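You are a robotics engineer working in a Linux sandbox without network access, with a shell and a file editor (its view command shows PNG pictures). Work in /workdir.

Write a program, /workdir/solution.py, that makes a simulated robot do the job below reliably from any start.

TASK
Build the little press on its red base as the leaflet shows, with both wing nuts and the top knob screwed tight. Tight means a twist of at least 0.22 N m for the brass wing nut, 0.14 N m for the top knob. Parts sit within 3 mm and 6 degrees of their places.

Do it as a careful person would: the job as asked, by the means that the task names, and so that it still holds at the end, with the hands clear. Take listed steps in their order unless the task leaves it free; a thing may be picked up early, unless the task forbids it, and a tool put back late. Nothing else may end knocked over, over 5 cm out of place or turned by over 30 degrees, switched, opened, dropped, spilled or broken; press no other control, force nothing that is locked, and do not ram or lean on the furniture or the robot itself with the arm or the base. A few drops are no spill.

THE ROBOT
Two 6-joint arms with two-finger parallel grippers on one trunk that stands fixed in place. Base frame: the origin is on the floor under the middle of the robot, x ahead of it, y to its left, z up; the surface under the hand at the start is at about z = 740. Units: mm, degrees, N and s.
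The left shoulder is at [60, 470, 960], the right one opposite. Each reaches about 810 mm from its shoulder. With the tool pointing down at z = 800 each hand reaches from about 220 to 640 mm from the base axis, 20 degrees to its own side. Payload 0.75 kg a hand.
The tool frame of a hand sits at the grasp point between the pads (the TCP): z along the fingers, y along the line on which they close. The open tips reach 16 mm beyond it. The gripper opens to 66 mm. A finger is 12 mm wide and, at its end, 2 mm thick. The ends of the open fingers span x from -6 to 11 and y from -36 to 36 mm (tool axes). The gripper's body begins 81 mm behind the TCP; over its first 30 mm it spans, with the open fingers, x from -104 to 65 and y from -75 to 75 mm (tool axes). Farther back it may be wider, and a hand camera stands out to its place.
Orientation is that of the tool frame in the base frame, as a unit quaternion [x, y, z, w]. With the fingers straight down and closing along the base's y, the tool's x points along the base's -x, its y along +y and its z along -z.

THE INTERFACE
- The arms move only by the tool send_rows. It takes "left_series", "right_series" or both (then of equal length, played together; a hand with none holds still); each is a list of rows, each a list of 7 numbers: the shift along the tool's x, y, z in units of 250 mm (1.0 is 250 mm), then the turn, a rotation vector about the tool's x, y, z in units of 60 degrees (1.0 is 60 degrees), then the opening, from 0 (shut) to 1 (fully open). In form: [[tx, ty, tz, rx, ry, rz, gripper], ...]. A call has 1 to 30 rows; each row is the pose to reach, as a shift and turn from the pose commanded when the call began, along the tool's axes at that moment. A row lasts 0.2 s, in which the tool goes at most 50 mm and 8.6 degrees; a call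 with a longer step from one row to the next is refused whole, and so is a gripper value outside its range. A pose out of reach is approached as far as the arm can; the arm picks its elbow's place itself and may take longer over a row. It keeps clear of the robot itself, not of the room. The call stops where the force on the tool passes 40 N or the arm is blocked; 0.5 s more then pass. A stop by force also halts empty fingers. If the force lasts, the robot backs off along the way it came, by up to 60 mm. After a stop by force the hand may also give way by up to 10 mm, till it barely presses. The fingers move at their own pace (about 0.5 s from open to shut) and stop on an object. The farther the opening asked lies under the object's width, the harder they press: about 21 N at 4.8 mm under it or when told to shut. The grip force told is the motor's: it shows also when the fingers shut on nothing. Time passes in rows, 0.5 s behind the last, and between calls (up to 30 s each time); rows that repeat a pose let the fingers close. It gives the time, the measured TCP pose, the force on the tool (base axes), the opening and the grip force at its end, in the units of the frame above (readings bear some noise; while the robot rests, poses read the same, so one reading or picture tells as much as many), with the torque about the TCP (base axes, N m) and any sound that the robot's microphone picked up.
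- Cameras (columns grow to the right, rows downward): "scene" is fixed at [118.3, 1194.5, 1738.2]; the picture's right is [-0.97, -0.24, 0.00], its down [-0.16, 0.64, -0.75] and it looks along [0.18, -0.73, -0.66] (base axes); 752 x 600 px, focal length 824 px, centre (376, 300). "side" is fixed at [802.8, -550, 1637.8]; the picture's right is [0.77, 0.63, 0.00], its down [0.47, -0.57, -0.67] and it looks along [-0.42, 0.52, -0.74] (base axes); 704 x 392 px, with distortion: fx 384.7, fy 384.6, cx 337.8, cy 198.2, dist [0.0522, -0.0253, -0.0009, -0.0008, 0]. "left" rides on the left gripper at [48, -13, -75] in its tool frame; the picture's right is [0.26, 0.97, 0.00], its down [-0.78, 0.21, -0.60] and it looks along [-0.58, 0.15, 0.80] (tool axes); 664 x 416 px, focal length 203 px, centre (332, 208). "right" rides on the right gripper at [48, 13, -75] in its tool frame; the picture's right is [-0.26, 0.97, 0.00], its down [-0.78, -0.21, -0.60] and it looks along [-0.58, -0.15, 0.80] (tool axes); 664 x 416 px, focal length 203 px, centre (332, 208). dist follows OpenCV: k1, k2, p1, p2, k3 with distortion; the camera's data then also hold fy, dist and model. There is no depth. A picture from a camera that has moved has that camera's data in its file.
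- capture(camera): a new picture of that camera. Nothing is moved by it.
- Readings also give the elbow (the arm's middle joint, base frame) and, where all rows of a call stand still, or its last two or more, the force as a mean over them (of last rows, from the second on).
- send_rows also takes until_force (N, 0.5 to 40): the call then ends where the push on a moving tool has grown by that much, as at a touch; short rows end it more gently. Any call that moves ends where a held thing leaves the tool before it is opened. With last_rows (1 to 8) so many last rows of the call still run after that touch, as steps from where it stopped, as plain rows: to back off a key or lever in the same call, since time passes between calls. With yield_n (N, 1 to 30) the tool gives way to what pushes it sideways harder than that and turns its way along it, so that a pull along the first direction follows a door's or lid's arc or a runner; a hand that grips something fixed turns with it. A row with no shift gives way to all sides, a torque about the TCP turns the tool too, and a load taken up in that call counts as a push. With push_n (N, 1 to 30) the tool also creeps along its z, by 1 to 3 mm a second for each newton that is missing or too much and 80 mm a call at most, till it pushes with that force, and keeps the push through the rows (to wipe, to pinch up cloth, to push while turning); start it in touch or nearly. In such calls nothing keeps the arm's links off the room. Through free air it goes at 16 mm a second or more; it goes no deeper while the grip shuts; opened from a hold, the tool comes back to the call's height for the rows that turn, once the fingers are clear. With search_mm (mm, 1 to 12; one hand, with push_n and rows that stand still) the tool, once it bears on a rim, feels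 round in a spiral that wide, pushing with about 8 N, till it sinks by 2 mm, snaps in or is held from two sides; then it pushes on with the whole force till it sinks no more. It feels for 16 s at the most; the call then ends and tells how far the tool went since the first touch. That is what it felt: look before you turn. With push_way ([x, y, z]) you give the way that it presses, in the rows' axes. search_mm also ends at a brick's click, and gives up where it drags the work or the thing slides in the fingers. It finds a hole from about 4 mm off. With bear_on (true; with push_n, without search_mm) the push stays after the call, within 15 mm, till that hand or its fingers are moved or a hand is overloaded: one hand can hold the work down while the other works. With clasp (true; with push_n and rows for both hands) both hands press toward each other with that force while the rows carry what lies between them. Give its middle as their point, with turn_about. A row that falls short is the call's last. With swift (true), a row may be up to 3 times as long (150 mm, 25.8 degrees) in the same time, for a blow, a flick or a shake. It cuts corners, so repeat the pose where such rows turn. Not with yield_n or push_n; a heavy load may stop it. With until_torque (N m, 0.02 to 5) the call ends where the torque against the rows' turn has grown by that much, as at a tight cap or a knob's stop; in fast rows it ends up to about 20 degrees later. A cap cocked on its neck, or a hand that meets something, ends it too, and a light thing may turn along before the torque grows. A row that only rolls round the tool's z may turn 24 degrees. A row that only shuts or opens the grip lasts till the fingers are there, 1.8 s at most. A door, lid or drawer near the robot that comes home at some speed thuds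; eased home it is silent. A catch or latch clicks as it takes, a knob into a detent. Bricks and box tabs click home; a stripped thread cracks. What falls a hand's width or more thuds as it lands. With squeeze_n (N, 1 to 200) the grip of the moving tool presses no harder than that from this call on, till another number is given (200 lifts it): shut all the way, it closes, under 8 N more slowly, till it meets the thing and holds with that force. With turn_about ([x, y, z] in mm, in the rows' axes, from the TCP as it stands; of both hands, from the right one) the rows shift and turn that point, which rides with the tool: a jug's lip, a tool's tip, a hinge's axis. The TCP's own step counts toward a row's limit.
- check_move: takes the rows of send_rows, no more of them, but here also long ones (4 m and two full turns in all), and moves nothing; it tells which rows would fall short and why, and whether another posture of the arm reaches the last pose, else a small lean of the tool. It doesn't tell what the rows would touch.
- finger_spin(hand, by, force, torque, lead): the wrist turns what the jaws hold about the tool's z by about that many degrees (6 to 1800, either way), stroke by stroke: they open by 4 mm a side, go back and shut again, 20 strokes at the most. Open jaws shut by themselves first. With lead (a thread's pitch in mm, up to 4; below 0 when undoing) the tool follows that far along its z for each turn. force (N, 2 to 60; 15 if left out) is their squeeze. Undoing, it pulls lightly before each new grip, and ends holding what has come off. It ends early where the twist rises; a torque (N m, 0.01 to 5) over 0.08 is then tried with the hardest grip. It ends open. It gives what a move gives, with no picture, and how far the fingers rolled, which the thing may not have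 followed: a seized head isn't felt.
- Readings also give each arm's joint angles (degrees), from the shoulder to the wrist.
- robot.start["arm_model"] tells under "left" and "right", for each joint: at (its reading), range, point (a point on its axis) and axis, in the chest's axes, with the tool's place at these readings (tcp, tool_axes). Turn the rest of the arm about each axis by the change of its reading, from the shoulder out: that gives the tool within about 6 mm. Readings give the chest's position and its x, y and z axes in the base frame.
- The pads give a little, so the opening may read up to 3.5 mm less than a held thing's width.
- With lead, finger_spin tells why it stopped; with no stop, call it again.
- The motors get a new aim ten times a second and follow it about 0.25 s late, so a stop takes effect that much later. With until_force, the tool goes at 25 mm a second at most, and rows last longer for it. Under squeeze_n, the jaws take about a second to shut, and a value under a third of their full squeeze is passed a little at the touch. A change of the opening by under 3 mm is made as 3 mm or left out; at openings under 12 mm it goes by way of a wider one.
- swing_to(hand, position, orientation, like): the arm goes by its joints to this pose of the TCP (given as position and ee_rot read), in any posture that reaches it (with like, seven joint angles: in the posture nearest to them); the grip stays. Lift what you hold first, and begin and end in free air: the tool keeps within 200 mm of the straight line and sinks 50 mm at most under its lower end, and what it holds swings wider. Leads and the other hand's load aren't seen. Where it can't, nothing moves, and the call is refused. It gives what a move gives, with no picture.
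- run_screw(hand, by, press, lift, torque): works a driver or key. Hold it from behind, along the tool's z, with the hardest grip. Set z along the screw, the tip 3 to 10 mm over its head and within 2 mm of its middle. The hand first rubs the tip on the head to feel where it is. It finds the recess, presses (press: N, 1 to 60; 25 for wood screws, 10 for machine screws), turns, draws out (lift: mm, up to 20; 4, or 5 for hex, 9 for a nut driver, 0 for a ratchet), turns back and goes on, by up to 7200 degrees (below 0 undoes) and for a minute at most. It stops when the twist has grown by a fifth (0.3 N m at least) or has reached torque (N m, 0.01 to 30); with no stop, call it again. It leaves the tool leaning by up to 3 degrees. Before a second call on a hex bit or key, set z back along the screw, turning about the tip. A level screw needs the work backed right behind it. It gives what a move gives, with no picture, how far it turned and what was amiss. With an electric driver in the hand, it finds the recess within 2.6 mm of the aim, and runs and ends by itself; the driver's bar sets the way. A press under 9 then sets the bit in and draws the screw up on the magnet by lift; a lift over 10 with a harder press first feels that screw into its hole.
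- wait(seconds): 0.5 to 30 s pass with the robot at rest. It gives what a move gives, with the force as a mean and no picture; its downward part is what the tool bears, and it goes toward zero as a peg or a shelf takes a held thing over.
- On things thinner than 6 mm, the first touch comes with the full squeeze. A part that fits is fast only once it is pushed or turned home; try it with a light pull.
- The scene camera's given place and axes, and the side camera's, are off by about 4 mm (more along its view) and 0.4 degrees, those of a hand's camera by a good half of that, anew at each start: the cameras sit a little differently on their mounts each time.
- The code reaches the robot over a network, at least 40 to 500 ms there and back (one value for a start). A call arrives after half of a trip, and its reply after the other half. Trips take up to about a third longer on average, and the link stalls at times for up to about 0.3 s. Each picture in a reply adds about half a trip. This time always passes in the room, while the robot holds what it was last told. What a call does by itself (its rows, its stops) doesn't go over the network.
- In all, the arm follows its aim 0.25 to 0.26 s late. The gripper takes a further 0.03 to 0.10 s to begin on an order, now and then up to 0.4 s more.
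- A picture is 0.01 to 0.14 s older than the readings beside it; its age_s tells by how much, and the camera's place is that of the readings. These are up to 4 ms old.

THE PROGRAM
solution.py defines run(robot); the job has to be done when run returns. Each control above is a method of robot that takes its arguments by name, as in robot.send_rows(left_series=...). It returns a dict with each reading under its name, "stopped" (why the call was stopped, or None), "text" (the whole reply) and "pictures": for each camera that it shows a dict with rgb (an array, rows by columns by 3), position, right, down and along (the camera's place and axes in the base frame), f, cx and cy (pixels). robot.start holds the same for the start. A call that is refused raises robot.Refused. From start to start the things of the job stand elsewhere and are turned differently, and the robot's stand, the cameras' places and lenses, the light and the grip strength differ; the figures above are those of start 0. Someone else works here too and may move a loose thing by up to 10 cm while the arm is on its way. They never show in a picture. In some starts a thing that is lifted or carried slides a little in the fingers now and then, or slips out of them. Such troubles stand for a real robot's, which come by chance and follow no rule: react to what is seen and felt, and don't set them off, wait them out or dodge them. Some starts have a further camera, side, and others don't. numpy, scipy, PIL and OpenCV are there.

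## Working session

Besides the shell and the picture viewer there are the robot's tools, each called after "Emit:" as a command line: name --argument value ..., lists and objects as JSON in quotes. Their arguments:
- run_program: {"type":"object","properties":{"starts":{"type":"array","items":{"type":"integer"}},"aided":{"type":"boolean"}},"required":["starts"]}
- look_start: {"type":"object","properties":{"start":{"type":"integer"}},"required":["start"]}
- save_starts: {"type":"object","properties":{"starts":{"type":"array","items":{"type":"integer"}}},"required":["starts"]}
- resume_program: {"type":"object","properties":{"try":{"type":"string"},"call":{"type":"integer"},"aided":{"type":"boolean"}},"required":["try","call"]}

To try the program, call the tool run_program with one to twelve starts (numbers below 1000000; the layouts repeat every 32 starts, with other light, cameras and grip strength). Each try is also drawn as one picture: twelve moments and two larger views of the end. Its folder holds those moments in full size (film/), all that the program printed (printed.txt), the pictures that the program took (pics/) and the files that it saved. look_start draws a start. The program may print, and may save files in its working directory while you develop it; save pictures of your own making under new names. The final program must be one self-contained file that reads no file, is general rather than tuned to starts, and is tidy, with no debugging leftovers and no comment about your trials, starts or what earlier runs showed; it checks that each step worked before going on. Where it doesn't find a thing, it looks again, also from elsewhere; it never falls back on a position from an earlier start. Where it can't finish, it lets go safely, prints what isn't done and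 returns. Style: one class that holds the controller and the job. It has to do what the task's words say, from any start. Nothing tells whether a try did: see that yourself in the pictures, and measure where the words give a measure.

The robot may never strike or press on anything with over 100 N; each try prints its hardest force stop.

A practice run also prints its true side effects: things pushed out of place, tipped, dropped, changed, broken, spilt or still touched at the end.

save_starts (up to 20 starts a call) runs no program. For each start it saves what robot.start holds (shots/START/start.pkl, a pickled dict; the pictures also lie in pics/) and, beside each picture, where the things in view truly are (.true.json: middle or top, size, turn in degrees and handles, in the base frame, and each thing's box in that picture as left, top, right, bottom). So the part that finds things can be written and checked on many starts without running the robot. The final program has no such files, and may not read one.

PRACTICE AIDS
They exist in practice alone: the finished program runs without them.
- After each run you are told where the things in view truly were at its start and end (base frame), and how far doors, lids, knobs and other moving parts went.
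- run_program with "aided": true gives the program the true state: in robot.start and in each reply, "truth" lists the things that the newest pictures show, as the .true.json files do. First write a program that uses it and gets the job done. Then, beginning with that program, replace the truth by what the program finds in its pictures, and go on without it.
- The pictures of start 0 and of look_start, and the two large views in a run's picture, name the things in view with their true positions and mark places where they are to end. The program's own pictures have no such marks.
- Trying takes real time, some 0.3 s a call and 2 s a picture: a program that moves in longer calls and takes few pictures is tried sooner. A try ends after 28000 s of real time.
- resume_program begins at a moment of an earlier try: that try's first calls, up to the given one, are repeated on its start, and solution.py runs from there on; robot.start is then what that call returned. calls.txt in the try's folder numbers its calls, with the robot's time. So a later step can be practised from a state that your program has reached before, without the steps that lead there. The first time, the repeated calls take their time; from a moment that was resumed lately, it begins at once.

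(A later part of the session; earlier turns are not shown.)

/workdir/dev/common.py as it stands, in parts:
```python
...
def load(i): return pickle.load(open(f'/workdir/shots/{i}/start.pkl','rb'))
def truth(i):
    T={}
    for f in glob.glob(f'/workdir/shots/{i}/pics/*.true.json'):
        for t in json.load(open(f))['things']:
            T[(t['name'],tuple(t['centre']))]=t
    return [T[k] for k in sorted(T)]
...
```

```bash
cd /workdir/dev; cut -c1-200 ../runs/021_start0/printed.txt | head -32; python show.py 021_start0 91 93 95 101 103 cols=3 size=560; python - <<'E'
import pickle
calls=pickle.load(open('../runs/021_start0/calls.pkl','rb'))
for c in calls[-8:]:
    r=c[3]
    if 'right_position' in r: print(c[0],r['right_position'],r['right_contact_force'],r['right_finger_gap'])
E
```

```text
69 0s PLAN nut right cost 15.8 final False lean 0 0 [368.9 -141.1 749.0 yaw 135.0 tilt 90.0] -> [459.7 -215.6 748.5 yaw -120.0 tilt 90.0]
71 128s   fit nut q0.24 w107 [372.2 -127.5 740.0 yaw 134.6 tilt 0.0] moved [ 7.3 -0.9 -0.  -0.   0.  -0.4] true [ 377 -133  749] y135 t90 z[740 758]
71 128s   fit nut q0.58 w149 [370.4 -137.6 748.3 yaw 135.0 tilt 89.4] moved [ 1.4 -0.2  3.6 -0.6 -0.   0.1] true [ 377 -133  749] y135 t90 z[740 758]
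71 128s   fit nut q0.48 w155 [371.3 -136.6 753.1 yaw 134.6 tilt 113.4] moved [ 1.5  1.   1.5 -5.6 -1.9 -2.9] true [ 377 -133  749] y135 t90 z[740 758]
73 130s   fit nut q0.59 w115 [370.3 -137.8 748.4 yaw 134.9 tilt 89.5] moved [-0.1  0.1 -0.2  0.1 -0.1 -0. ] true [ 377 -133  749] y135 t90 z[740 758]
78 134s   settle S(-0.2 0.9 8.6) (-1.9 -1.3 2.5|4) (-1.8 -1.1 0.2|5) (1.3 0.4 0.1|4) (0.4 0.9 0.0|3) [-0.1  0.5  0.1] elbow 92
79 135s   gap 0 -> 10.7 force 20.5
81 136s   fit nut q0.51 w65 [370.0 -138.4 765.4 yaw 134.8 tilt 90.1] moved [ 0.   1.   0.  -0.  -0.  -0.8] true [ 376 -134  765] y134 t90 z[756 775]
83 141s   fit nut q0.39 w71 [457.4 -215.8 773.0 yaw -120.2 tilt 90.1] moved [ 0.9 -1.8  0.  -0.   0.   0.6] true [ 447 -214  771] y-120 t90 z[761 780]
87 144s   lower (-0.5 1.0 4.3|2) (0.3 -0.1 3.1|3) (0.3 -0.2 2.9|9) [ 0.1  0.2 -0.2]
89 146s   gap 27.3 -> 27.8 force 0.0
91 147s   fit nut q0.22 w101 [454.0 -213.8 740.0 yaw -120.5 tilt 0.1] moved [ 1.3  5.4  0.   0.1  0.  -0.5] true [ 447 -216  749] y-120 t90 z[734 764]
91 147s   fit nut q0.47 w124 [457.8 -217.2 748.9 yaw -121.9 tilt 88.7] moved [ 2.3  0.4  0.8 -1.2 -1.9 -4.4] true [ 447 -216  749] y-120 t90 z[734 764]
91 147s   fit nut q0.28 w148 [458.1 -217.2 752.7 yaw -118.1 tilt 114.4] moved [ 2.2 -1.4 -2.1 -4.7  1.2 -2. ] true [ 447 -216  749] y-120 t90 z[734 764]
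91 147s PLAN nut right cost 8.1 final False lean 36 22 [457.8 -217.2 748.9 yaw -121.9 tilt 88.7] -> [448.6 -212.4 744.2 yaw 150.0 tilt 30.0]
93 154s   fit nut q0.22 w147 [455.3 -216.3 740.0 yaw -118.4 tilt 0.0] moved [ 1.2  8.7  0.  -0.   0.   3.5] true [ 447 -216  749] y-120 t90 z[734 764]
93 154s   fit nut q0.38 w167 [458.3 -218.4 748.5 yaw -120.0 tilt 88.3] moved [ 1.4 -0.  -1.2 -1.7  2.  -0.8] true [ 447 -216  749] y-120 t90 z[734 764]
93 154s   fit nut q0.14 w128 [458.5 -207.7 753.0 yaw -123.8 tilt 118.6] moved [-7.7  0.6  0.9 -0.4 -1.9  0.6] true [ 447 -216  749] y-120 t90 z[734 764]
95 156s   fit nut q0.32 w158 [458.0 -218.6 748.6 yaw -119.9 tilt 88.2] moved [ 0.4  0.1  0.2 -0.2  0.1 -0. ] true [ 447 -216  749] y-120 t90 z[734 764]
98 158s   settle S(-0.3 -1.8 5.8) (0.4 0.6 2.1|6) (0.7 1.0 1.9|5) [-0.3  0.1 -0.2] elbow 102
99 160s   gap 0 -> 40.0 force 21.1
101 160s   fit nut q0.40 w118 [459.3 -218.2 765.2 yaw -119.6 tilt 87.8] moved [ 0.   0.3 -0.8 -0.2 -0.1  0.1] true [ 448 -216  765] y-120 t90 z[750 780]
103 165s   fit nut q0.44 w118 [450.0 -210.3 769.6 yaw 149.7 tilt 31.2] moved [-0.1 -0.7 -0.5  1.7  0.  -0.1] true [ 451 -210  780] y134 t32 z[762 797]
   STOPPED 108 stopped in row 1 (right hand): the held thing left the tool; the commanded pose is now the measured one
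Traceback (most recent call last):
  File "/workdir/dev/devrun.py", line 117, in guarded
    try: f(d)
         ~^^^
  File "solution.py", line 83, in job
    nut(d); d.checkpoint('nutdone'); top(d)
    ~~~^^^
  File "solution.py", line 36, in nut
102 [449.1, -208.9, 792.0] [10.7, 5.9, -4.8] 40.0
104 [445.6, -210.0, 772.9] [2.2, 1.2, 4.4] 40.0
105 [445.7, -210.2, 770.1] [3.2, 2.0, 4.4] 40.0
106 [446.3, -212.0, 767.6] [3.0, 1.8, 5.1] 40.0
107 [446.6, -212.1, 767.0] [0.2, -0.2, 7.0] 40.0
108 [446.2, -209.7, 763.2] [-0.6, 0.2, -0.5] 3.3
```

View /workdir/view/a.png

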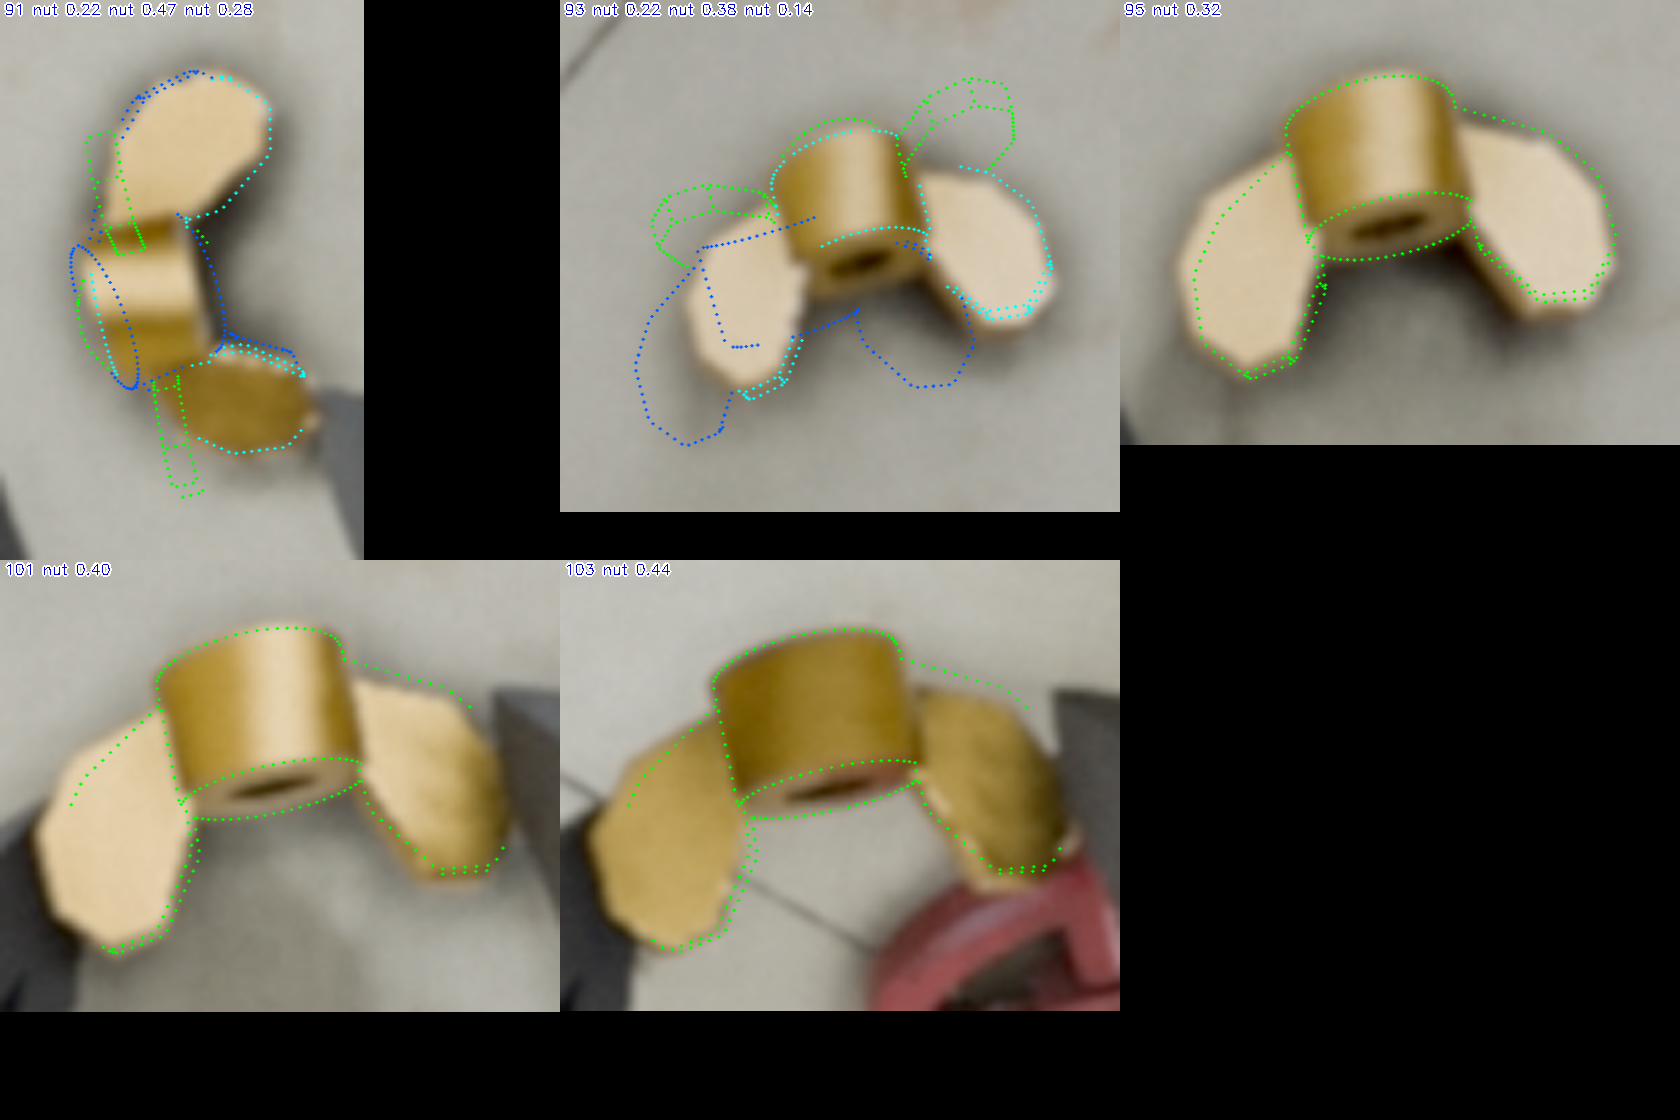

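```bash
cd /workdir/dev; cat common.py | head -40; cat t17.py; python - <<'E'
from dbg import *
B=pickle.load(open('bases.pkl','rb')); print(type(B), [np.round(B[i][:2]) if np.ndim(B[i])==1 else B[i] for i in range(20)] if not isinstance(B,dict) else B)
import collections
A=collections.defaultdict(list)
for i in range(20):
    T=truth(i); T=T.values() if isinstance(T,dict) else T
    for t in T: A[t['name']].append([*t['centre'],t['yaw'],t['tilt']])
for k,v in A.items(): v=np.array(v); print(k,len(v),v.min(0),v.max(0))
print(np.array(A['leaflet']))
E
```

```text
import pickle, json, glob, cv2, numpy as np
def load(i): return pickle.load(open(f'/workdir/shots/{i}/start.pkl','rb'))
def truth(i):
    T={}
    for f in glob.glob(f'/workdir/shots/{i}/pics/*.true.json'):
        for t in json.load(open(f))['things']:
            T[(t['name'],tuple(t['centre']))]=t
    return [T[k] for k in sorted(T)]
def proj(c,P):
    P=np.asarray(P,float)-c['position']
    x=P@c['right'];y=P@c['down'];z=P@c['along']
    x=x/z;y=y/z
    if 'dist' in c:
        k1,k2,p1,p2,k3=c['dist'];r2=x*x+y*y
        d=1+k1*r2+k2*r2*r2+k3*r2**3
        x,y=x*d+2*p1*x*y+p2*(r2+2*x*x),y*d+p1*(r2+2*y*y)+2*p2*x*y
    return np.stack([c['f']*x+c['cx'],c.get('fy',c['f'])*y+c['cy']],-1)
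def ortho(c,x0,x1,y0,y1,z,res):
    xs=np.arange(x1,x0,-res);ys=np.arange(y1,y0,-res)
    X,Y=np.meshgrid(xs,ys,indexing='ij')
    uv=proj(c,np.stack([X,Y,np.full_like(X,z,dtype=float)],-1)).astype(np.float32)
    return cv2.remap(c['rgb'],uv[...,0],uv[...,1],cv2.INTER_CUBIC)
def sheet(ims,cols,path,scale=1):
    ims=[cv2.resize(i,None,fx=scale,fy=scale,interpolation=cv2.INTER_CUBIC) if scale!=1 else i for i in ims]
    h=max(i.shape[0] for i in ims);w=max(i.shape[1] for i in ims)
    ims=[cv2.copyMakeBorder(np.ascontiguousarray(i),0,h-i.shape[0],0,w-i.shape[1],cv2.BORDER_CONSTANT) for i in ims]
    while len(ims)%cols: ims.append(np.zeros_like(ims[0]))
    cv2.imwrite('/workdir/view/'+path,np.vstack([np.hstack(ims[i:i+cols]) for i in range(0,len(ims),cols)])[...,::-1])
def gam(im,g=0.7): return (255*(im/255.)**g).astype(np.uint8)
COL=[(220,30,30),(30,120,220),(30,160,30),(230,140,0),(150,50,200),(0,170,170),(120,80,30),(230,80,170),(90,90,90),(160,160,0),(0,0,0),(0,0,160)]
def plot(series,title='',W=630,H=480,lines=False):
    im=np.full((H,W,3),255,np.uint8); A=np.vstack([np.c_[s[0],s[1]] for s in series if len(s[0])]); lo,hi=A.min(0),A.max(0); pad=(hi-lo)*.06+1e-6; lo-=pad; hi+=pad
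    px=lambda x,y:(int(45+(x-lo[0])/(hi[0]-lo[0])*(W-50)),int(H-22-(y-lo[1])/(hi[1]-lo[1])*(H-26)))
    for a in(0,1):
        st=10**np.floor(np.log10((hi[a]-lo[a])/4)); st*=max(k for k in(1,2,5) if st*k<=(hi[a]-lo[a])/4)
        for t in np.arange(np.ceil(lo[a]/st)*st,hi[a],st):
            p,q=(px(t,lo[1]),px(t,hi[1])) if a==0 else (px(lo[0],t),px(hi[0],t)); cv2.line(im,p,q,(220,220,220))
            cv2.putText(im,'%g'%round(t,4),(p[0]-10,H-6) if a==0 else (2,p[1]+4),0,.4,(0,0,0))
    for k,s in enumerate(series):
        c=COL[(s[2] if len(s)>2 else k)%12]; P=[px(x,y) for x,y in zip(s[0],s[1])]
from dbg import *
import sys
B=pickle.load(open('bases.pkl','rb'))
def arm(side,s): 
    sh=shift(60,470*s,960); return SimpleNamespace(side=side,shoulder=sh,stand=sh,offsets=np.zeros(6))
arms=[arm('left',1),arm('right',-1)]
for i in map(int,sys.argv[1:]):
    base=B[i]@shift(4,0,0); t0=time.time()
    parts=[SimpleNamespace(kind=KINDS[NAMES[t['name']]],pose=true_pose(t),shunned=0,placed=False) for t in truth(i) if NAMES.get(t['name']) in KINDS]
    fixed=[(SHAPES['base'],base),(SHAPES['leaflet'],base@shift(350,0,0)@turn(Z,-90))]
    places=[('plate',[base@shift(z=14)])]+[('stave',[base@turn(Z,72*k)@shift(50,0,14) for k in range(5)])]+[('hoop',[base@shift(z=93)]),('beam',[base@shift(z=74)@turn(Z,90)]),('nut',[base@shift(0,y,152) for y in(-88,88)]),('wheel',[base@shift(z=167)]),('knob',[base@shift(z=186)])]
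    out=[]
    for name,P in places:
        kind=KINDS[name]
        while P:
            best=None
            layers=height_map(fixed+[(p.kind.shape,p.pose) for p in parts if p.placed])
            Q=max(P,key=lambda p:grasp_costs(arms,kind,p@kind.turns,8,kind.lift,layers,3.5).min())
            for relays in (False,True):
              for part in parts:
                if part.kind is not kind or part.placed: continue
                layers=height_map(fixed+[(p.kind.shape,p.pose) for p in parts if p is not part])
                goals=Q@kind.turns; ag=grasp_costs(arms,kind,goals,8,kind.lift,layers,3.5)
                pl=plan_carry(arms,part,goals,ag,layers,relays)
                if best is None or pl.cost<best.cost: best=pl
              if best.cost<RELAY_COST+3: break
            if not np.isfinite(best.cost): out.append(name+' FAIL goal %.1f start %s'%(ag.min(),[(p.pose[:2,3].round(),grasp_costs(arms,kind,p.pose[None],kind.spare,35,height_map(fixed+[(o.kind.shape,o.pose) for o in parts if o is not p])).min().round(1)) for p in parts if p.kind is kind and not p.placed])); break
            lean=lambda T:round(180-tilt_of(T@best.grasp))
            out.append('%s%s %s %.1f(%d,%d)'%(name,'' if best.final else '~',best.arm.side[0],best.cost,lean(best.part.pose),lean(best.target)))
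            best.part.pose=best.rest
            if best.final:
                best.part.placed=True; P=[p for p in P if np.linalg.norm(p[:3,3]-best.target[:3,3])>1]
                if name=='hoop': best.part.pose=base@shift(z=70)
    print(i,base[:2,3],'%.0fs'%(time.time()-t0),'; '.join(out),flush=True)
<class 'dict'> {0: array([[  1.,   0.,   0., 403.],
       [  0.,   1.,   0.,  59.],
       [  0.,   0.,   1., 740.],
       [  0.,   0.,   0.,   1.]]), 1: array([[  1.,   0.,   0., 406.],
       [  0.,   1.,   0., -46.],
       [  0.,   0.,   1., 740.],
       [  0.,   0.,   0.,   1.]]), 2: array([[  1.,   0.,   0., 457.],
       [  0.,   1.,   0.,  -4.],
       [  0.,   0.,   1., 740.],
       [  0.,   0.,   0.,   1.]]), 3: array([[  1.,   0.,   0., 454.],
       [  0.,   1.,   0., -52.],
       [  0.,   0.,   1., 740.],
       [  0.,   0.,   0.,   1.]]), 4: array([[  1.,   0.,   0., 457.],
       [  0.,   1.,   0.,  47.],
       [  0.,   0.,   1., 740.],
       [  0.,   0.,   0.,   1.]]), 5: array([[  1.,   0.,   0., 457.],
       [  0.,   1.,   0., -49.],
       [  0.,   0.,   1., 740.],
       [  0.,   0.,   0.,   1.]]), 6: array([[  1.,   0.,   0., 445.],
       [  0.,   1.,   0.,  44.],
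       [  0.,   0.,   1., 740.],
       [  0.,   0.,   0.,   1.]]), 7: array([[  1.,   0.,   0., 457.],
       [  0.,   1.,   0.,  -1.],
       [  0.,   0.,   1., 740.],
       [  0.,   0.,   0.,   1.]]), 8: array([[  1.,   0.,   0., 397.],
       [  0.,   1.,   0., -43.],
       [  0.,   0.,   1., 740.],
       [  0.,   0.,   0.,   1.]]), 9: array([[  1.,   0.,   0., 406.],
       [  0.,   1.,   0., -46.],
       [  0.,   0.,   1., 740.],
       [  0.,   0.,   0.,   1.]]), 10: array([[  1.,   0.,   0., 409.],
       [  0.,   1.,   0., -67.],
       [  0.,   0.,   1., 740.],
       [  0.,   0.,   0.,   1.]]), 11: array([[   1.,    0.,    0.,  403.],
       [   0.,    1.,    0., -145.],
       [   0.,    0.,    1.,  740.],
       [   0.,    0.,    0.,    1.]]), 12: array([[  1.,   0.,   0., 448.],
       [  0.,   1.,   0., 104.],
       [  0.,   0.,   1., 740.],
       [  0.,   0.,   0.,   1.]]), 13: array([[  1.,   0.,   0., 400.],
       [  0.,   1.,   0.,  -1.],
       [  0.,   0.,   1., 740.],
       [  0.,   0.,   0.,   1.]]), 14: array([[  1.,   0.,   0., 514.],
       [  0.,   1.,   0.,   2.],
       [  0.,   0.,   1., 740.],
       [  0.,   0.,   0.,   1.]]), 15: array([[   1.,    0.,    0.,  415.],
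       [   0.,    1.,    0., -151.],
       [   0.,    0.,    1.,  740.],
       [   0.,    0.,    0.,    1.]]), 16: array([[  1.,   0.,   0., 502.],
       [  0.,   1.,   0.,  50.],
       [  0.,   0.,   1., 740.],
       [  0.,   0.,   0.,   1.]]), 17: array([[  1.,   0.,   0., 406.],
       [  0.,   1.,   0.,  62.],
       [  0.,   0.,   1., 740.],
       [  0.,   0.,   0.,   1.]]), 18: array([[  1.,   0.,   0., 451.],
       [  0.,   1.,   0.,  -1.],
       [  0.,   0.,   1., 740.],
       [  0.,   0.,   0.,   1.]]), 19: array([[  1.,   0.,   0., 412.],
       [  0.,   1.,   0.,  47.],
       [  0.,   0.,   1., 740.],
       [  0.,   0.,   0.,   1.]])}
brass wing nut 40 [ 277. -471.  749. -171.   90.] [620. 134. 749. 172.  90.]
drain plate 20 [ 339. -182.  753. -164.    0.] [688. 407. 753. 159.   0.]
hand wheel 20 [ 263. -622.  746. -176.    0.] [640. -37. 746. 169.   0.]
press beam 20 [ 505. -517.  797. -172.    0.] [774.  73. 797.  99.   0.]
press hoop 20 [ 284. -473.  748. -128.    0.] [ 602. -187.  748.  169.    0.]
stave panel 100 [ 258. -208.  780. -174.    0.] [701. 551. 780. 180.   0.]
top knob 20 [ 253. -670.  751. -172.    0.] [694.  -8. 751. 176.   0.]
[]
```

```bash
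cd /workdir; ls; ls dev dev/src; wc -l dev/src/*.py dev/*.py solution.py; ls runs | tail -30
```

```text
dev
pics
runs
shots
solution.py
start0
view
dev:
__pycache__
a.txt
b.txt
bases.pkl
build.sh
common.py
dbg.py
devrun.py
e1.py
err0.pkl
errfit.py
fing.py
geo.py
jl.py
joint.py
kin.py
lib0.py
press.py
shapefit.py
show.py
src
t1.py
t10.py
t11.py
t12.py
t13.py
t14.py
t15.py
t16.py
t17.py
t18.py
t19.py
t2.py
t20.py
t21.py
t22.py
t23.py
t24.py
t25.py
t26.py
t27.py
t28.py
t3.py
t4.py
t5.py
t6.py
t7.py
t8.py
t9.py
vis.py

dev/src:
10_head.py
20_shapes.py
30_vision.py
35_find.py
40_room.py
50_plan.py
60_control.py
65_hands.py
   153 dev/src/10_head.py
   146 dev/src/20_shapes.py
   200 dev/src/30_vision.py
    16 dev/src/35_find.py
   127 dev/src/40_room.py
   128 dev/src/50_plan.py
   132 dev/src/60_control.py
   240 dev/src/65_hands.py
    43 dev/common.py
    32 dev/dbg.py
   119 dev/devrun.py
    51 dev/e1.py
    52 dev/errfit.py
    40 dev/fing.py
    99 dev/geo.py
    17 dev/jl.py
    66 dev/joint.py
    86 dev/kin.py
    32 dev/lib0.py
  1142 dev/press.py
    31 dev/shapefit.py
    17 dev/show.py
    12 dev/t1.py
    11 dev/t10.py
     9 dev/t11.py
    18 dev/t12.py
    15 dev/t13.py
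     5 dev/t14.py
    10 dev/t15.py
     8 dev/t16.py
    34 dev/t17.py
     6 dev/t18.py
    15 dev/t19.py
    26 dev/t2.py
    10 dev/t20.py
    17 dev/t21.py
     9 dev/t22.py
     8 dev/t23.py
    12 dev/t24.py
    11 dev/t25.py
     9 dev/t26.py
    18 dev/t27.py
    11 dev/t28.py
    10 dev/t3.py
    25 dev/t4.py
    13 dev/t5.py
     8 dev/t6.py
     9 dev/t7.py
    21 dev/t8.py
    35 dev/t9.py
   147 dev/vis.py
    84 solution.py
  3595 total
003_start5
004_start0
005_start0
006_start0
006_start11
006_start14
006_start5
007_start0
008_start0
009_start0
010_start0
011_start0
012_start0
013_start0
014_start0
015_start0
016_start0
017_start0
018_start0
019_start0
020_start0
021_start0
```

```bash
cd /workdir; cat dev/src/10_head.py dev/src/20_shapes.py
```

```text
"""Builds the little press on its red base.

Each arm is calibrated against the base with its hand camera. Every part is found
by its colours, measured by fitting a model of it to the edges in a picture, carried
(by way of the table where one grip cannot do it) and guided home by sight.
Lengths are in mm and angles in degrees; a pose is a 4 x 4 matrix.
"""
from functools import cache
from itertools import pairwise
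from types import SimpleNamespace

import cv2
import numpy as np
from scipy.optimize import least_squares
from scipy.spatial import ConvexHull, cKDTree
from scipy.spatial.transform import Rotation

X, Y, Z = range(3)
TABLE_Z = 740.0


# ------------------------------------------------------------------ poses

def shift(x=0.0, y=0.0, z=0.0):
    offset = np.stack(np.broadcast_arrays(x, y, z), -1)
    pose = np.tile(np.eye(4), offset.shape[:-1] + (1, 1))
    pose[..., :3, 3] = offset
    return pose


def turn(axis, degrees):
    angle = np.radians(degrees)
    i, j = (axis + 1) % 3, (axis + 2) % 3
    pose = np.tile(np.eye(4), np.shape(angle) + (1, 1))
    pose[..., i, i] = pose[..., j, j] = np.cos(angle)
    pose[..., j, i] = np.sin(angle)
    pose[..., i, j] = -np.sin(angle)
    return pose


def inverse(pose):
    return np.linalg.inv(pose)


def apply(pose, points):
    return np.asarray(points, float) @ np.swapaxes(pose[..., :3, :3], -1, -2) + (
        pose[:3, 3] if pose.ndim == 2 else pose[..., None, :3, 3])


def from_twist(twist):
    """The pose for a shift and a rotation vector."""
    pose = shift(*twist[:3])
    pose[:3, :3] = Rotation.from_rotvec(twist[3:], degrees=True).as_matrix()
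    return pose


def to_twist(pose):
    spin = Rotation.from_matrix(pose[..., :3, :3]).as_rotvec(degrees=True)
    return np.concatenate([pose[..., :3, 3], spin], -1)


def from_axes(position, axes):
    pose = shift(*position)
    pose[:3, :3] = Rotation.from_matrix(np.transpose(axes)).as_matrix()
    return pose


def carry_over(pose):
    """The matrix that takes twists from the frame at pose into the frame it is given in."""
    axes = pose[:3, :3]
    lever = np.radians(np.cross(pose[:3, 3], axes.T).T)
    return np.block([[axes, lever], [np.zeros((3, 3)), axes]])


def spread(*sigmas):
    return np.diag(np.square(np.array(sigmas, float)))


def yaw_of(pose):
    return np.degrees(np.arctan2(pose[1, 0], pose[0, 0]))


def tilt_of(pose):
    return np.degrees(np.arccos(np.clip(pose[..., 2, 2], -1, 1)))


def wrap(degrees, period=360):
    return (degrees + period / 2) % period - period / 2


# ------------------------------------------------------------------ the arms

DOWN = turn(Y, 180)
UPPER_ARM = shift(60, 0, 300)
FOREARM = shift(z=300)
HAND = shift(z=200)
FULL_GAP = 66.0
FINGERTIP = np.array([3.6, 0.0, 16.0])
JOINT_LOW = np.array([-120, -95, 26, -120, 14, -170])
JOINT_HIGH = np.array([120, 66, 165, 120, 121, 170])


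def link_poses(joints):
    """Upper arm, forearm and tool, seen from the shoulder."""
    waist, shoulder, elbow, twist, pitch, roll = np.moveaxis(joints, -1, 0)
    upper = turn(Z, waist) @ turn(Y, shoulder)
    fore = upper @ UPPER_ARM @ turn(Y, elbow)
    return upper, fore, fore @ FOREARM @ turn(Z, twist) @ turn(Y, pitch) @ turn(Z, roll) @ HAND


def forward(joints):
    return link_poses(joints)[2]


def backward(tool):
    """The joint angles for tool poses seen from the shoulder; NaN where out of reach."""
    x, y, z = np.moveaxis((tool @ inverse(HAND))[..., :3, 3], -1, 0)
    upper, fore = np.linalg.norm(UPPER_ARM[:3, 3]), FOREARM[2, 3]
    span = np.sqrt(x * x + y * y + z * z)
    line = np.degrees(np.arctan2(np.hypot(x, y), z))
    with np.errstate(invalid='ignore'):
        above = np.degrees(np.arccos((upper ** 2 + span ** 2 - fore ** 2) / (2 * upper * span)))
        below = np.degrees(np.arccos((fore ** 2 + span ** 2 - upper ** 2) / (2 * fore * span)))
    waist = np.degrees(np.arctan2(y, x))
    shoulder = line - above - np.degrees(np.arctan2(UPPER_ARM[0, 3], UPPER_ARM[2, 3]))
    wrist = turn(Y, -line - below) @ turn(Z, -waist) @ tool
    twist = np.degrees(np.arctan2(wrist[..., 1, 2], wrist[..., 0, 2]))
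    roll = np.degrees(np.arctan2(wrist[..., 2, 1], -wrist[..., 2, 0]))
    return np.stack([waist, shoulder, line + below - shoulder, twist, tilt_of(wrist), roll], -1)


def room_in_joints(joints):
    """Degrees left to the nearest joint limit; below zero where the posture is not to be had."""
    room = np.minimum(joints - JOINT_LOW, JOINT_HIGH - joints).min(-1)
    return np.nan_to_num(room, nan=-99.0)


def joint_play(joints):
    """By how much each motor's aim leads its joint: the middle and half the width of that band."""
    upper, fore, tool = link_poses(joints)
    elbow, wrist = fore[:3, 3], (fore @ FOREARM)[:3, 3]
    weights = [(0.7 * elbow, 7.8), ((elbow + wrist) / 2, 9.8), (0.6 * wrist + 0.4 * tool[:3, 3], 9.8)]
    pitch_axis = (fore @ turn(Z, joints[3]))[:3, Y]
    hinges = [(0, np.zeros(3), upper[:3, Y]), (1, elbow, upper[:3, Y]),
              (2, wrist, fore[:3, Z]), (2, wrist, pitch_axis)]
    load = np.zeros(6)
    load[1:5] = [sum(np.cross(at - pivot, (0, 0, -weight)) @ axis for at, weight in weights[first:]) / 1000
                 for first, pivot, axis in hinges]
    middle = -np.array([0, 0.12, 0.11, 0.9, 0.3, 0]) * load
    half = np.array([0.13, 0.15, 0.1, 0.13, 0.25, 0.12]) + np.array([0, 0.07, 0.1, 0.3, 0.1, 0]) * np.abs(load)
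    return middle, half


# ------------------------------------------------------------------ models of the things

GROUND, RED, SHADE, WOOD, BRASS, BLACK, STEEL, FINGER, HOLE = range(9)
PAINTS = np.array([[1, 1, 1], [.85, .28, .33], [.36, .07, .09], [1.05, .74, .55],
                   [.9, .66, .18], [.25, .27, .32], [1, 1, 1.15], [.3, .3, .36], [.3, .3, .35]])
OPPONENT = np.array([[.4, .45, .15], [1.3, -1.3, 0], [.7, .7, -1.4]], np.float32)


def box(x0, x1, y0, y1, z0, z1):
    return np.array([[x, y, z] for x in (x0, x1) for y in (y0, y1) for z in (z0, z1)], float)


def lathe(profile, sides=24, x=0.0, y=0.0):
    angles = np.arange(sides) * 2 * np.pi / sides
    return np.array([[x + r * np.cos(a), y + r * np.sin(a), z] for r, z in profile for a in angles])


def rod(radius, z0, z1, sides=20, x=0.0, y=0.0):
    return lathe([(radius, z0), (radius, z1)], sides, x, y)


def ring(profile, first, last, count):
    cuts = apply(turn(Z, np.linspace(first, last, count + 1)), [(r, 0, z) for r, z in profile])
    return [np.vstack(pair) for pair in pairwise(cuts)]


def arc(r0, r1, z0, z1, first, last, count):
    return ring([(r0, z0), (r0, z1), (r1, z0), (r1, z1)], first, last, count)


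def make_shape(pieces, step=2.0):
    """A body of convex pieces, each (corners, paint) or (corners, top paint, side paint).

    Holds the planes of the faces, for casting rays, and points along the edges, for fitting.
    """
    planes, first, paint, samples = [], [], [], []
    for number, (corners, *paints) in enumerate(pieces):
        hull = ConvexHull(corners)
        alike = (np.abs(hull.equations[:, None] - hull.equations) * [1, 1, 1, .02]).max(2) < 2e-3
        faces, face_of = np.unique(alike.argmax(1), return_inverse=True)
        face_of = face_of + len(planes)
        first.append(len(planes))
        planes += list(hull.equations[faces])
        paint += [paints[0] if plane[2] > .5 else paints[-1] for plane in hull.equations[faces]]
        for a, neighbours in enumerate(hull.neighbors):
            for opposite, b in enumerate(neighbours):
                if a < b and face_of[a] != face_of[b]:
                    start, end = corners[np.delete(hull.simplices[a], opposite)]
                    length = np.linalg.norm(end - start)
                    count = max(1, round(length / step))
                    samples += [[*(start + (end - start) * (k + .5) / count), *(end - start) / length,
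                                 face_of[a], face_of[b], number] for k in range(count)]
    samples, planes = np.array(samples), np.array(planes, np.float32)
    faces = samples[:, 6:8].astype(int)
    return SimpleNamespace(
        pieces=[piece[0] for piece in pieces], corners=np.vstack([piece[0] for piece in pieces]),
        planes=planes, first=np.array(first), paint=np.array(paint),
        owner=np.repeat(np.arange(len(first)), np.diff(first + [len(planes)])),
        points=samples[:, :3], along=samples[:, 3:6], faces=faces, piece=samples[:, 8].astype(int),
        sharp=(planes[faces[:, 0], :3] * planes[faces[:, 1], :3]).sum(1) < .88)


FLOOR_Z = 14.0
POST_Y = 88.0
STAVE_RADIUS = 50.0


def base_pieces():
    red = arc(69.5, 74.9, FLOOR_Z, 26.2, -172.5, 172.5, 16)
    for slot in range(0, 360, 72):
        red += arc(40.7, 44.7, FLOOR_Z, 19.3, slot - 26.2, slot + 26.2, 6)
        red += arc(55.1, 60.5, FLOOR_Z, 21.5, slot - 26.2, slot + 26.2, 6)
    steel = []
    for side in (-1, 1):
        red += [box(-15.7, 15.7, side * 65, side * 120.2, 0, 10),
                box(-97.5, -68.5, side * 9.2, side * 12.5, FLOOR_Z, 22.2)]
        steel += [rod(7, 10, 123.7, 16, y=side * POST_Y),
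                  lathe([(3.3, 123.7), (3.3, 153), (1.8, 155)], 16, y=side * POST_Y)]
    return ([(piece, RED, SHADE) for piece in red] + [(piece, STEEL) for piece in steel]
            + [(rod(72.4, 0, FLOOR_Z, 32), SHADE), (box(-97.5, -68.5, -12.5, 12.5, 10, FLOOR_Z), SHADE)])


def plate_pieces():
    radii = [ring + side for ring in (31, 26, 21, 16, 11) for side in (0.8, -0.8)]
    holes = [(rod(radius, 2, 3.02 + 0.02 * k, 24), STEEL if k % 2 else HOLE) for k, radius in enumerate(radii)]
    return holes + [(rod(40, 0, 3, 40), STEEL), (rod(4, 3, 13, 16), STEEL), (rod(7.7, 13, 27), STEEL)]


def stave_pieces():
    slat = [(box(46.3, 54.3, -8.8, 8.8, 0, 80), WOOD),
            (box(54.3, 56.3, -10.5, 10.5, 17.3, 24.6), BLACK), (box(54.3, 56.3, -10.5, 10.5, 47, 57.6), BLACK)]
    return [(apply(shift(-STAVE_RADIUS) @ turn(Z, angle), corners), paint)
            for angle in (-22, 0, 22) for corners, paint in slat]


def beam_pieces():
    holes = [(rod(4, 70.5, 71.55, 16, x=x), BLACK) for x in (-POST_Y, POST_Y)]
    return holes + [(rod(43.3, 0, 11.5, 32), WOOD), (box(-105, 105, -16, 16, 50.3, 71.5), WOOD),
                    (rod(14.8, 11.5, 17.6), BLACK), (rod(6.5, 17.6, 92.5, 16), STEEL),
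                    (apply(turn(Z, 30), rod(13, 71.5, 75, 6)), BRASS), (rod(9.3, 92.5, 96), STEEL),
                    (box(-4.9, 4.9, -4.9, 4.9, 96, 106), STEEL), (lathe([(3, 106), (3, 113), (1.8, 115)], 12), STEEL)]


def wheel_pieces():
    pieces = ring([(37, 0), (37, 11.8), (42.9, 11.8), (45, 9.8), (45, 2), (42.9, 0)], 0, 360, 24)
    for quarter in turn(Z, np.arange(4) * 90):
        pieces += [apply(quarter, box(5.5, 11.7, -11.7, 11.7, 0, 11.8)),
                   apply(quarter @ shift(z=6) @ turn(Y, 90), rod(3.5, 11.7, 38, 12))]
    return [(piece, RED) for piece in pieces]


def nut_pieces():
    wing = [(7.3, 1), (16.6, 6.5), (20.3, 11.4), (20.8, 18.2), (17.3, 22.3), (12.6, 21.6), (8, 15.2)]
    return [(rod(8.5, 0, 11.3), BRASS)] + [
        (np.array([[side * x, y, z] for x, z in wing for y in (-1.5, 1.5)]), BRASS) for side in (-1, 1)]


def leaflet_pieces():
    cuts = [(y, 265 * (y + 96.5) / 193) for y in np.linspace(-96.5, 96.5, 17)]
    return [(np.array([[x, y, z - under] for x in (-210, 210) for y, z in pair for under in (0, 2)]), STEEL)
            for pair in pairwise(cuts)]


def finger_pieces(gap):
    root = [(18.7, y, -34.9) for y in (7.1, 24.6)]
    wedge = ([(x, y, 16.2) for x in (-1.25, 8.5) for y in (0, 1.6)] + root
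             + [(-26.1, y, -52.6) for y in (7, 23)] + [(x, y, -57.5) for x in (-22.7, 20.5) for y in (7.2, 24)])
    knuckle = root + [(17.8 + 9.9 * np.cos(a), y, -49.3 + 9.9 * np.sin(a))
                      for a in np.radians(np.arange(-90, 60, 20)) for y in (7.1, 26)]
    pieces = np.array(wedge), np.array(knuckle), box(-18.5, 20.5, 7.7, 23.7, -80, -57)
    return [((piece + (0, gap / 2, 0)) * (1, side, 1), FINGER) for side in (1, -1) for piece in pieces]


SHAPES = {
    'base': make_shape(base_pieces(), 2.5),
    'leaflet': make_shape(leaflet_pieces(), 10),
    'plate': make_shape(plate_pieces(), 1.5),
    'stave': make_shape(stave_pieces()),
    'hoop': make_shape([(piece, STEEL) for piece in arc(56.5, 59.7, 0, 16, 0, 360, 40)], 3),
    'beam': make_shape(beam_pieces()),
    'nut': make_shape(nut_pieces(), 1.0),
    'wheel': make_shape(wheel_pieces()),
    'knob': make_shape([(rod(13, 11.5, 22, 24), BLACK), (rod(7, 0, 11.5, 16), BRASS)], 1.0),
}
```

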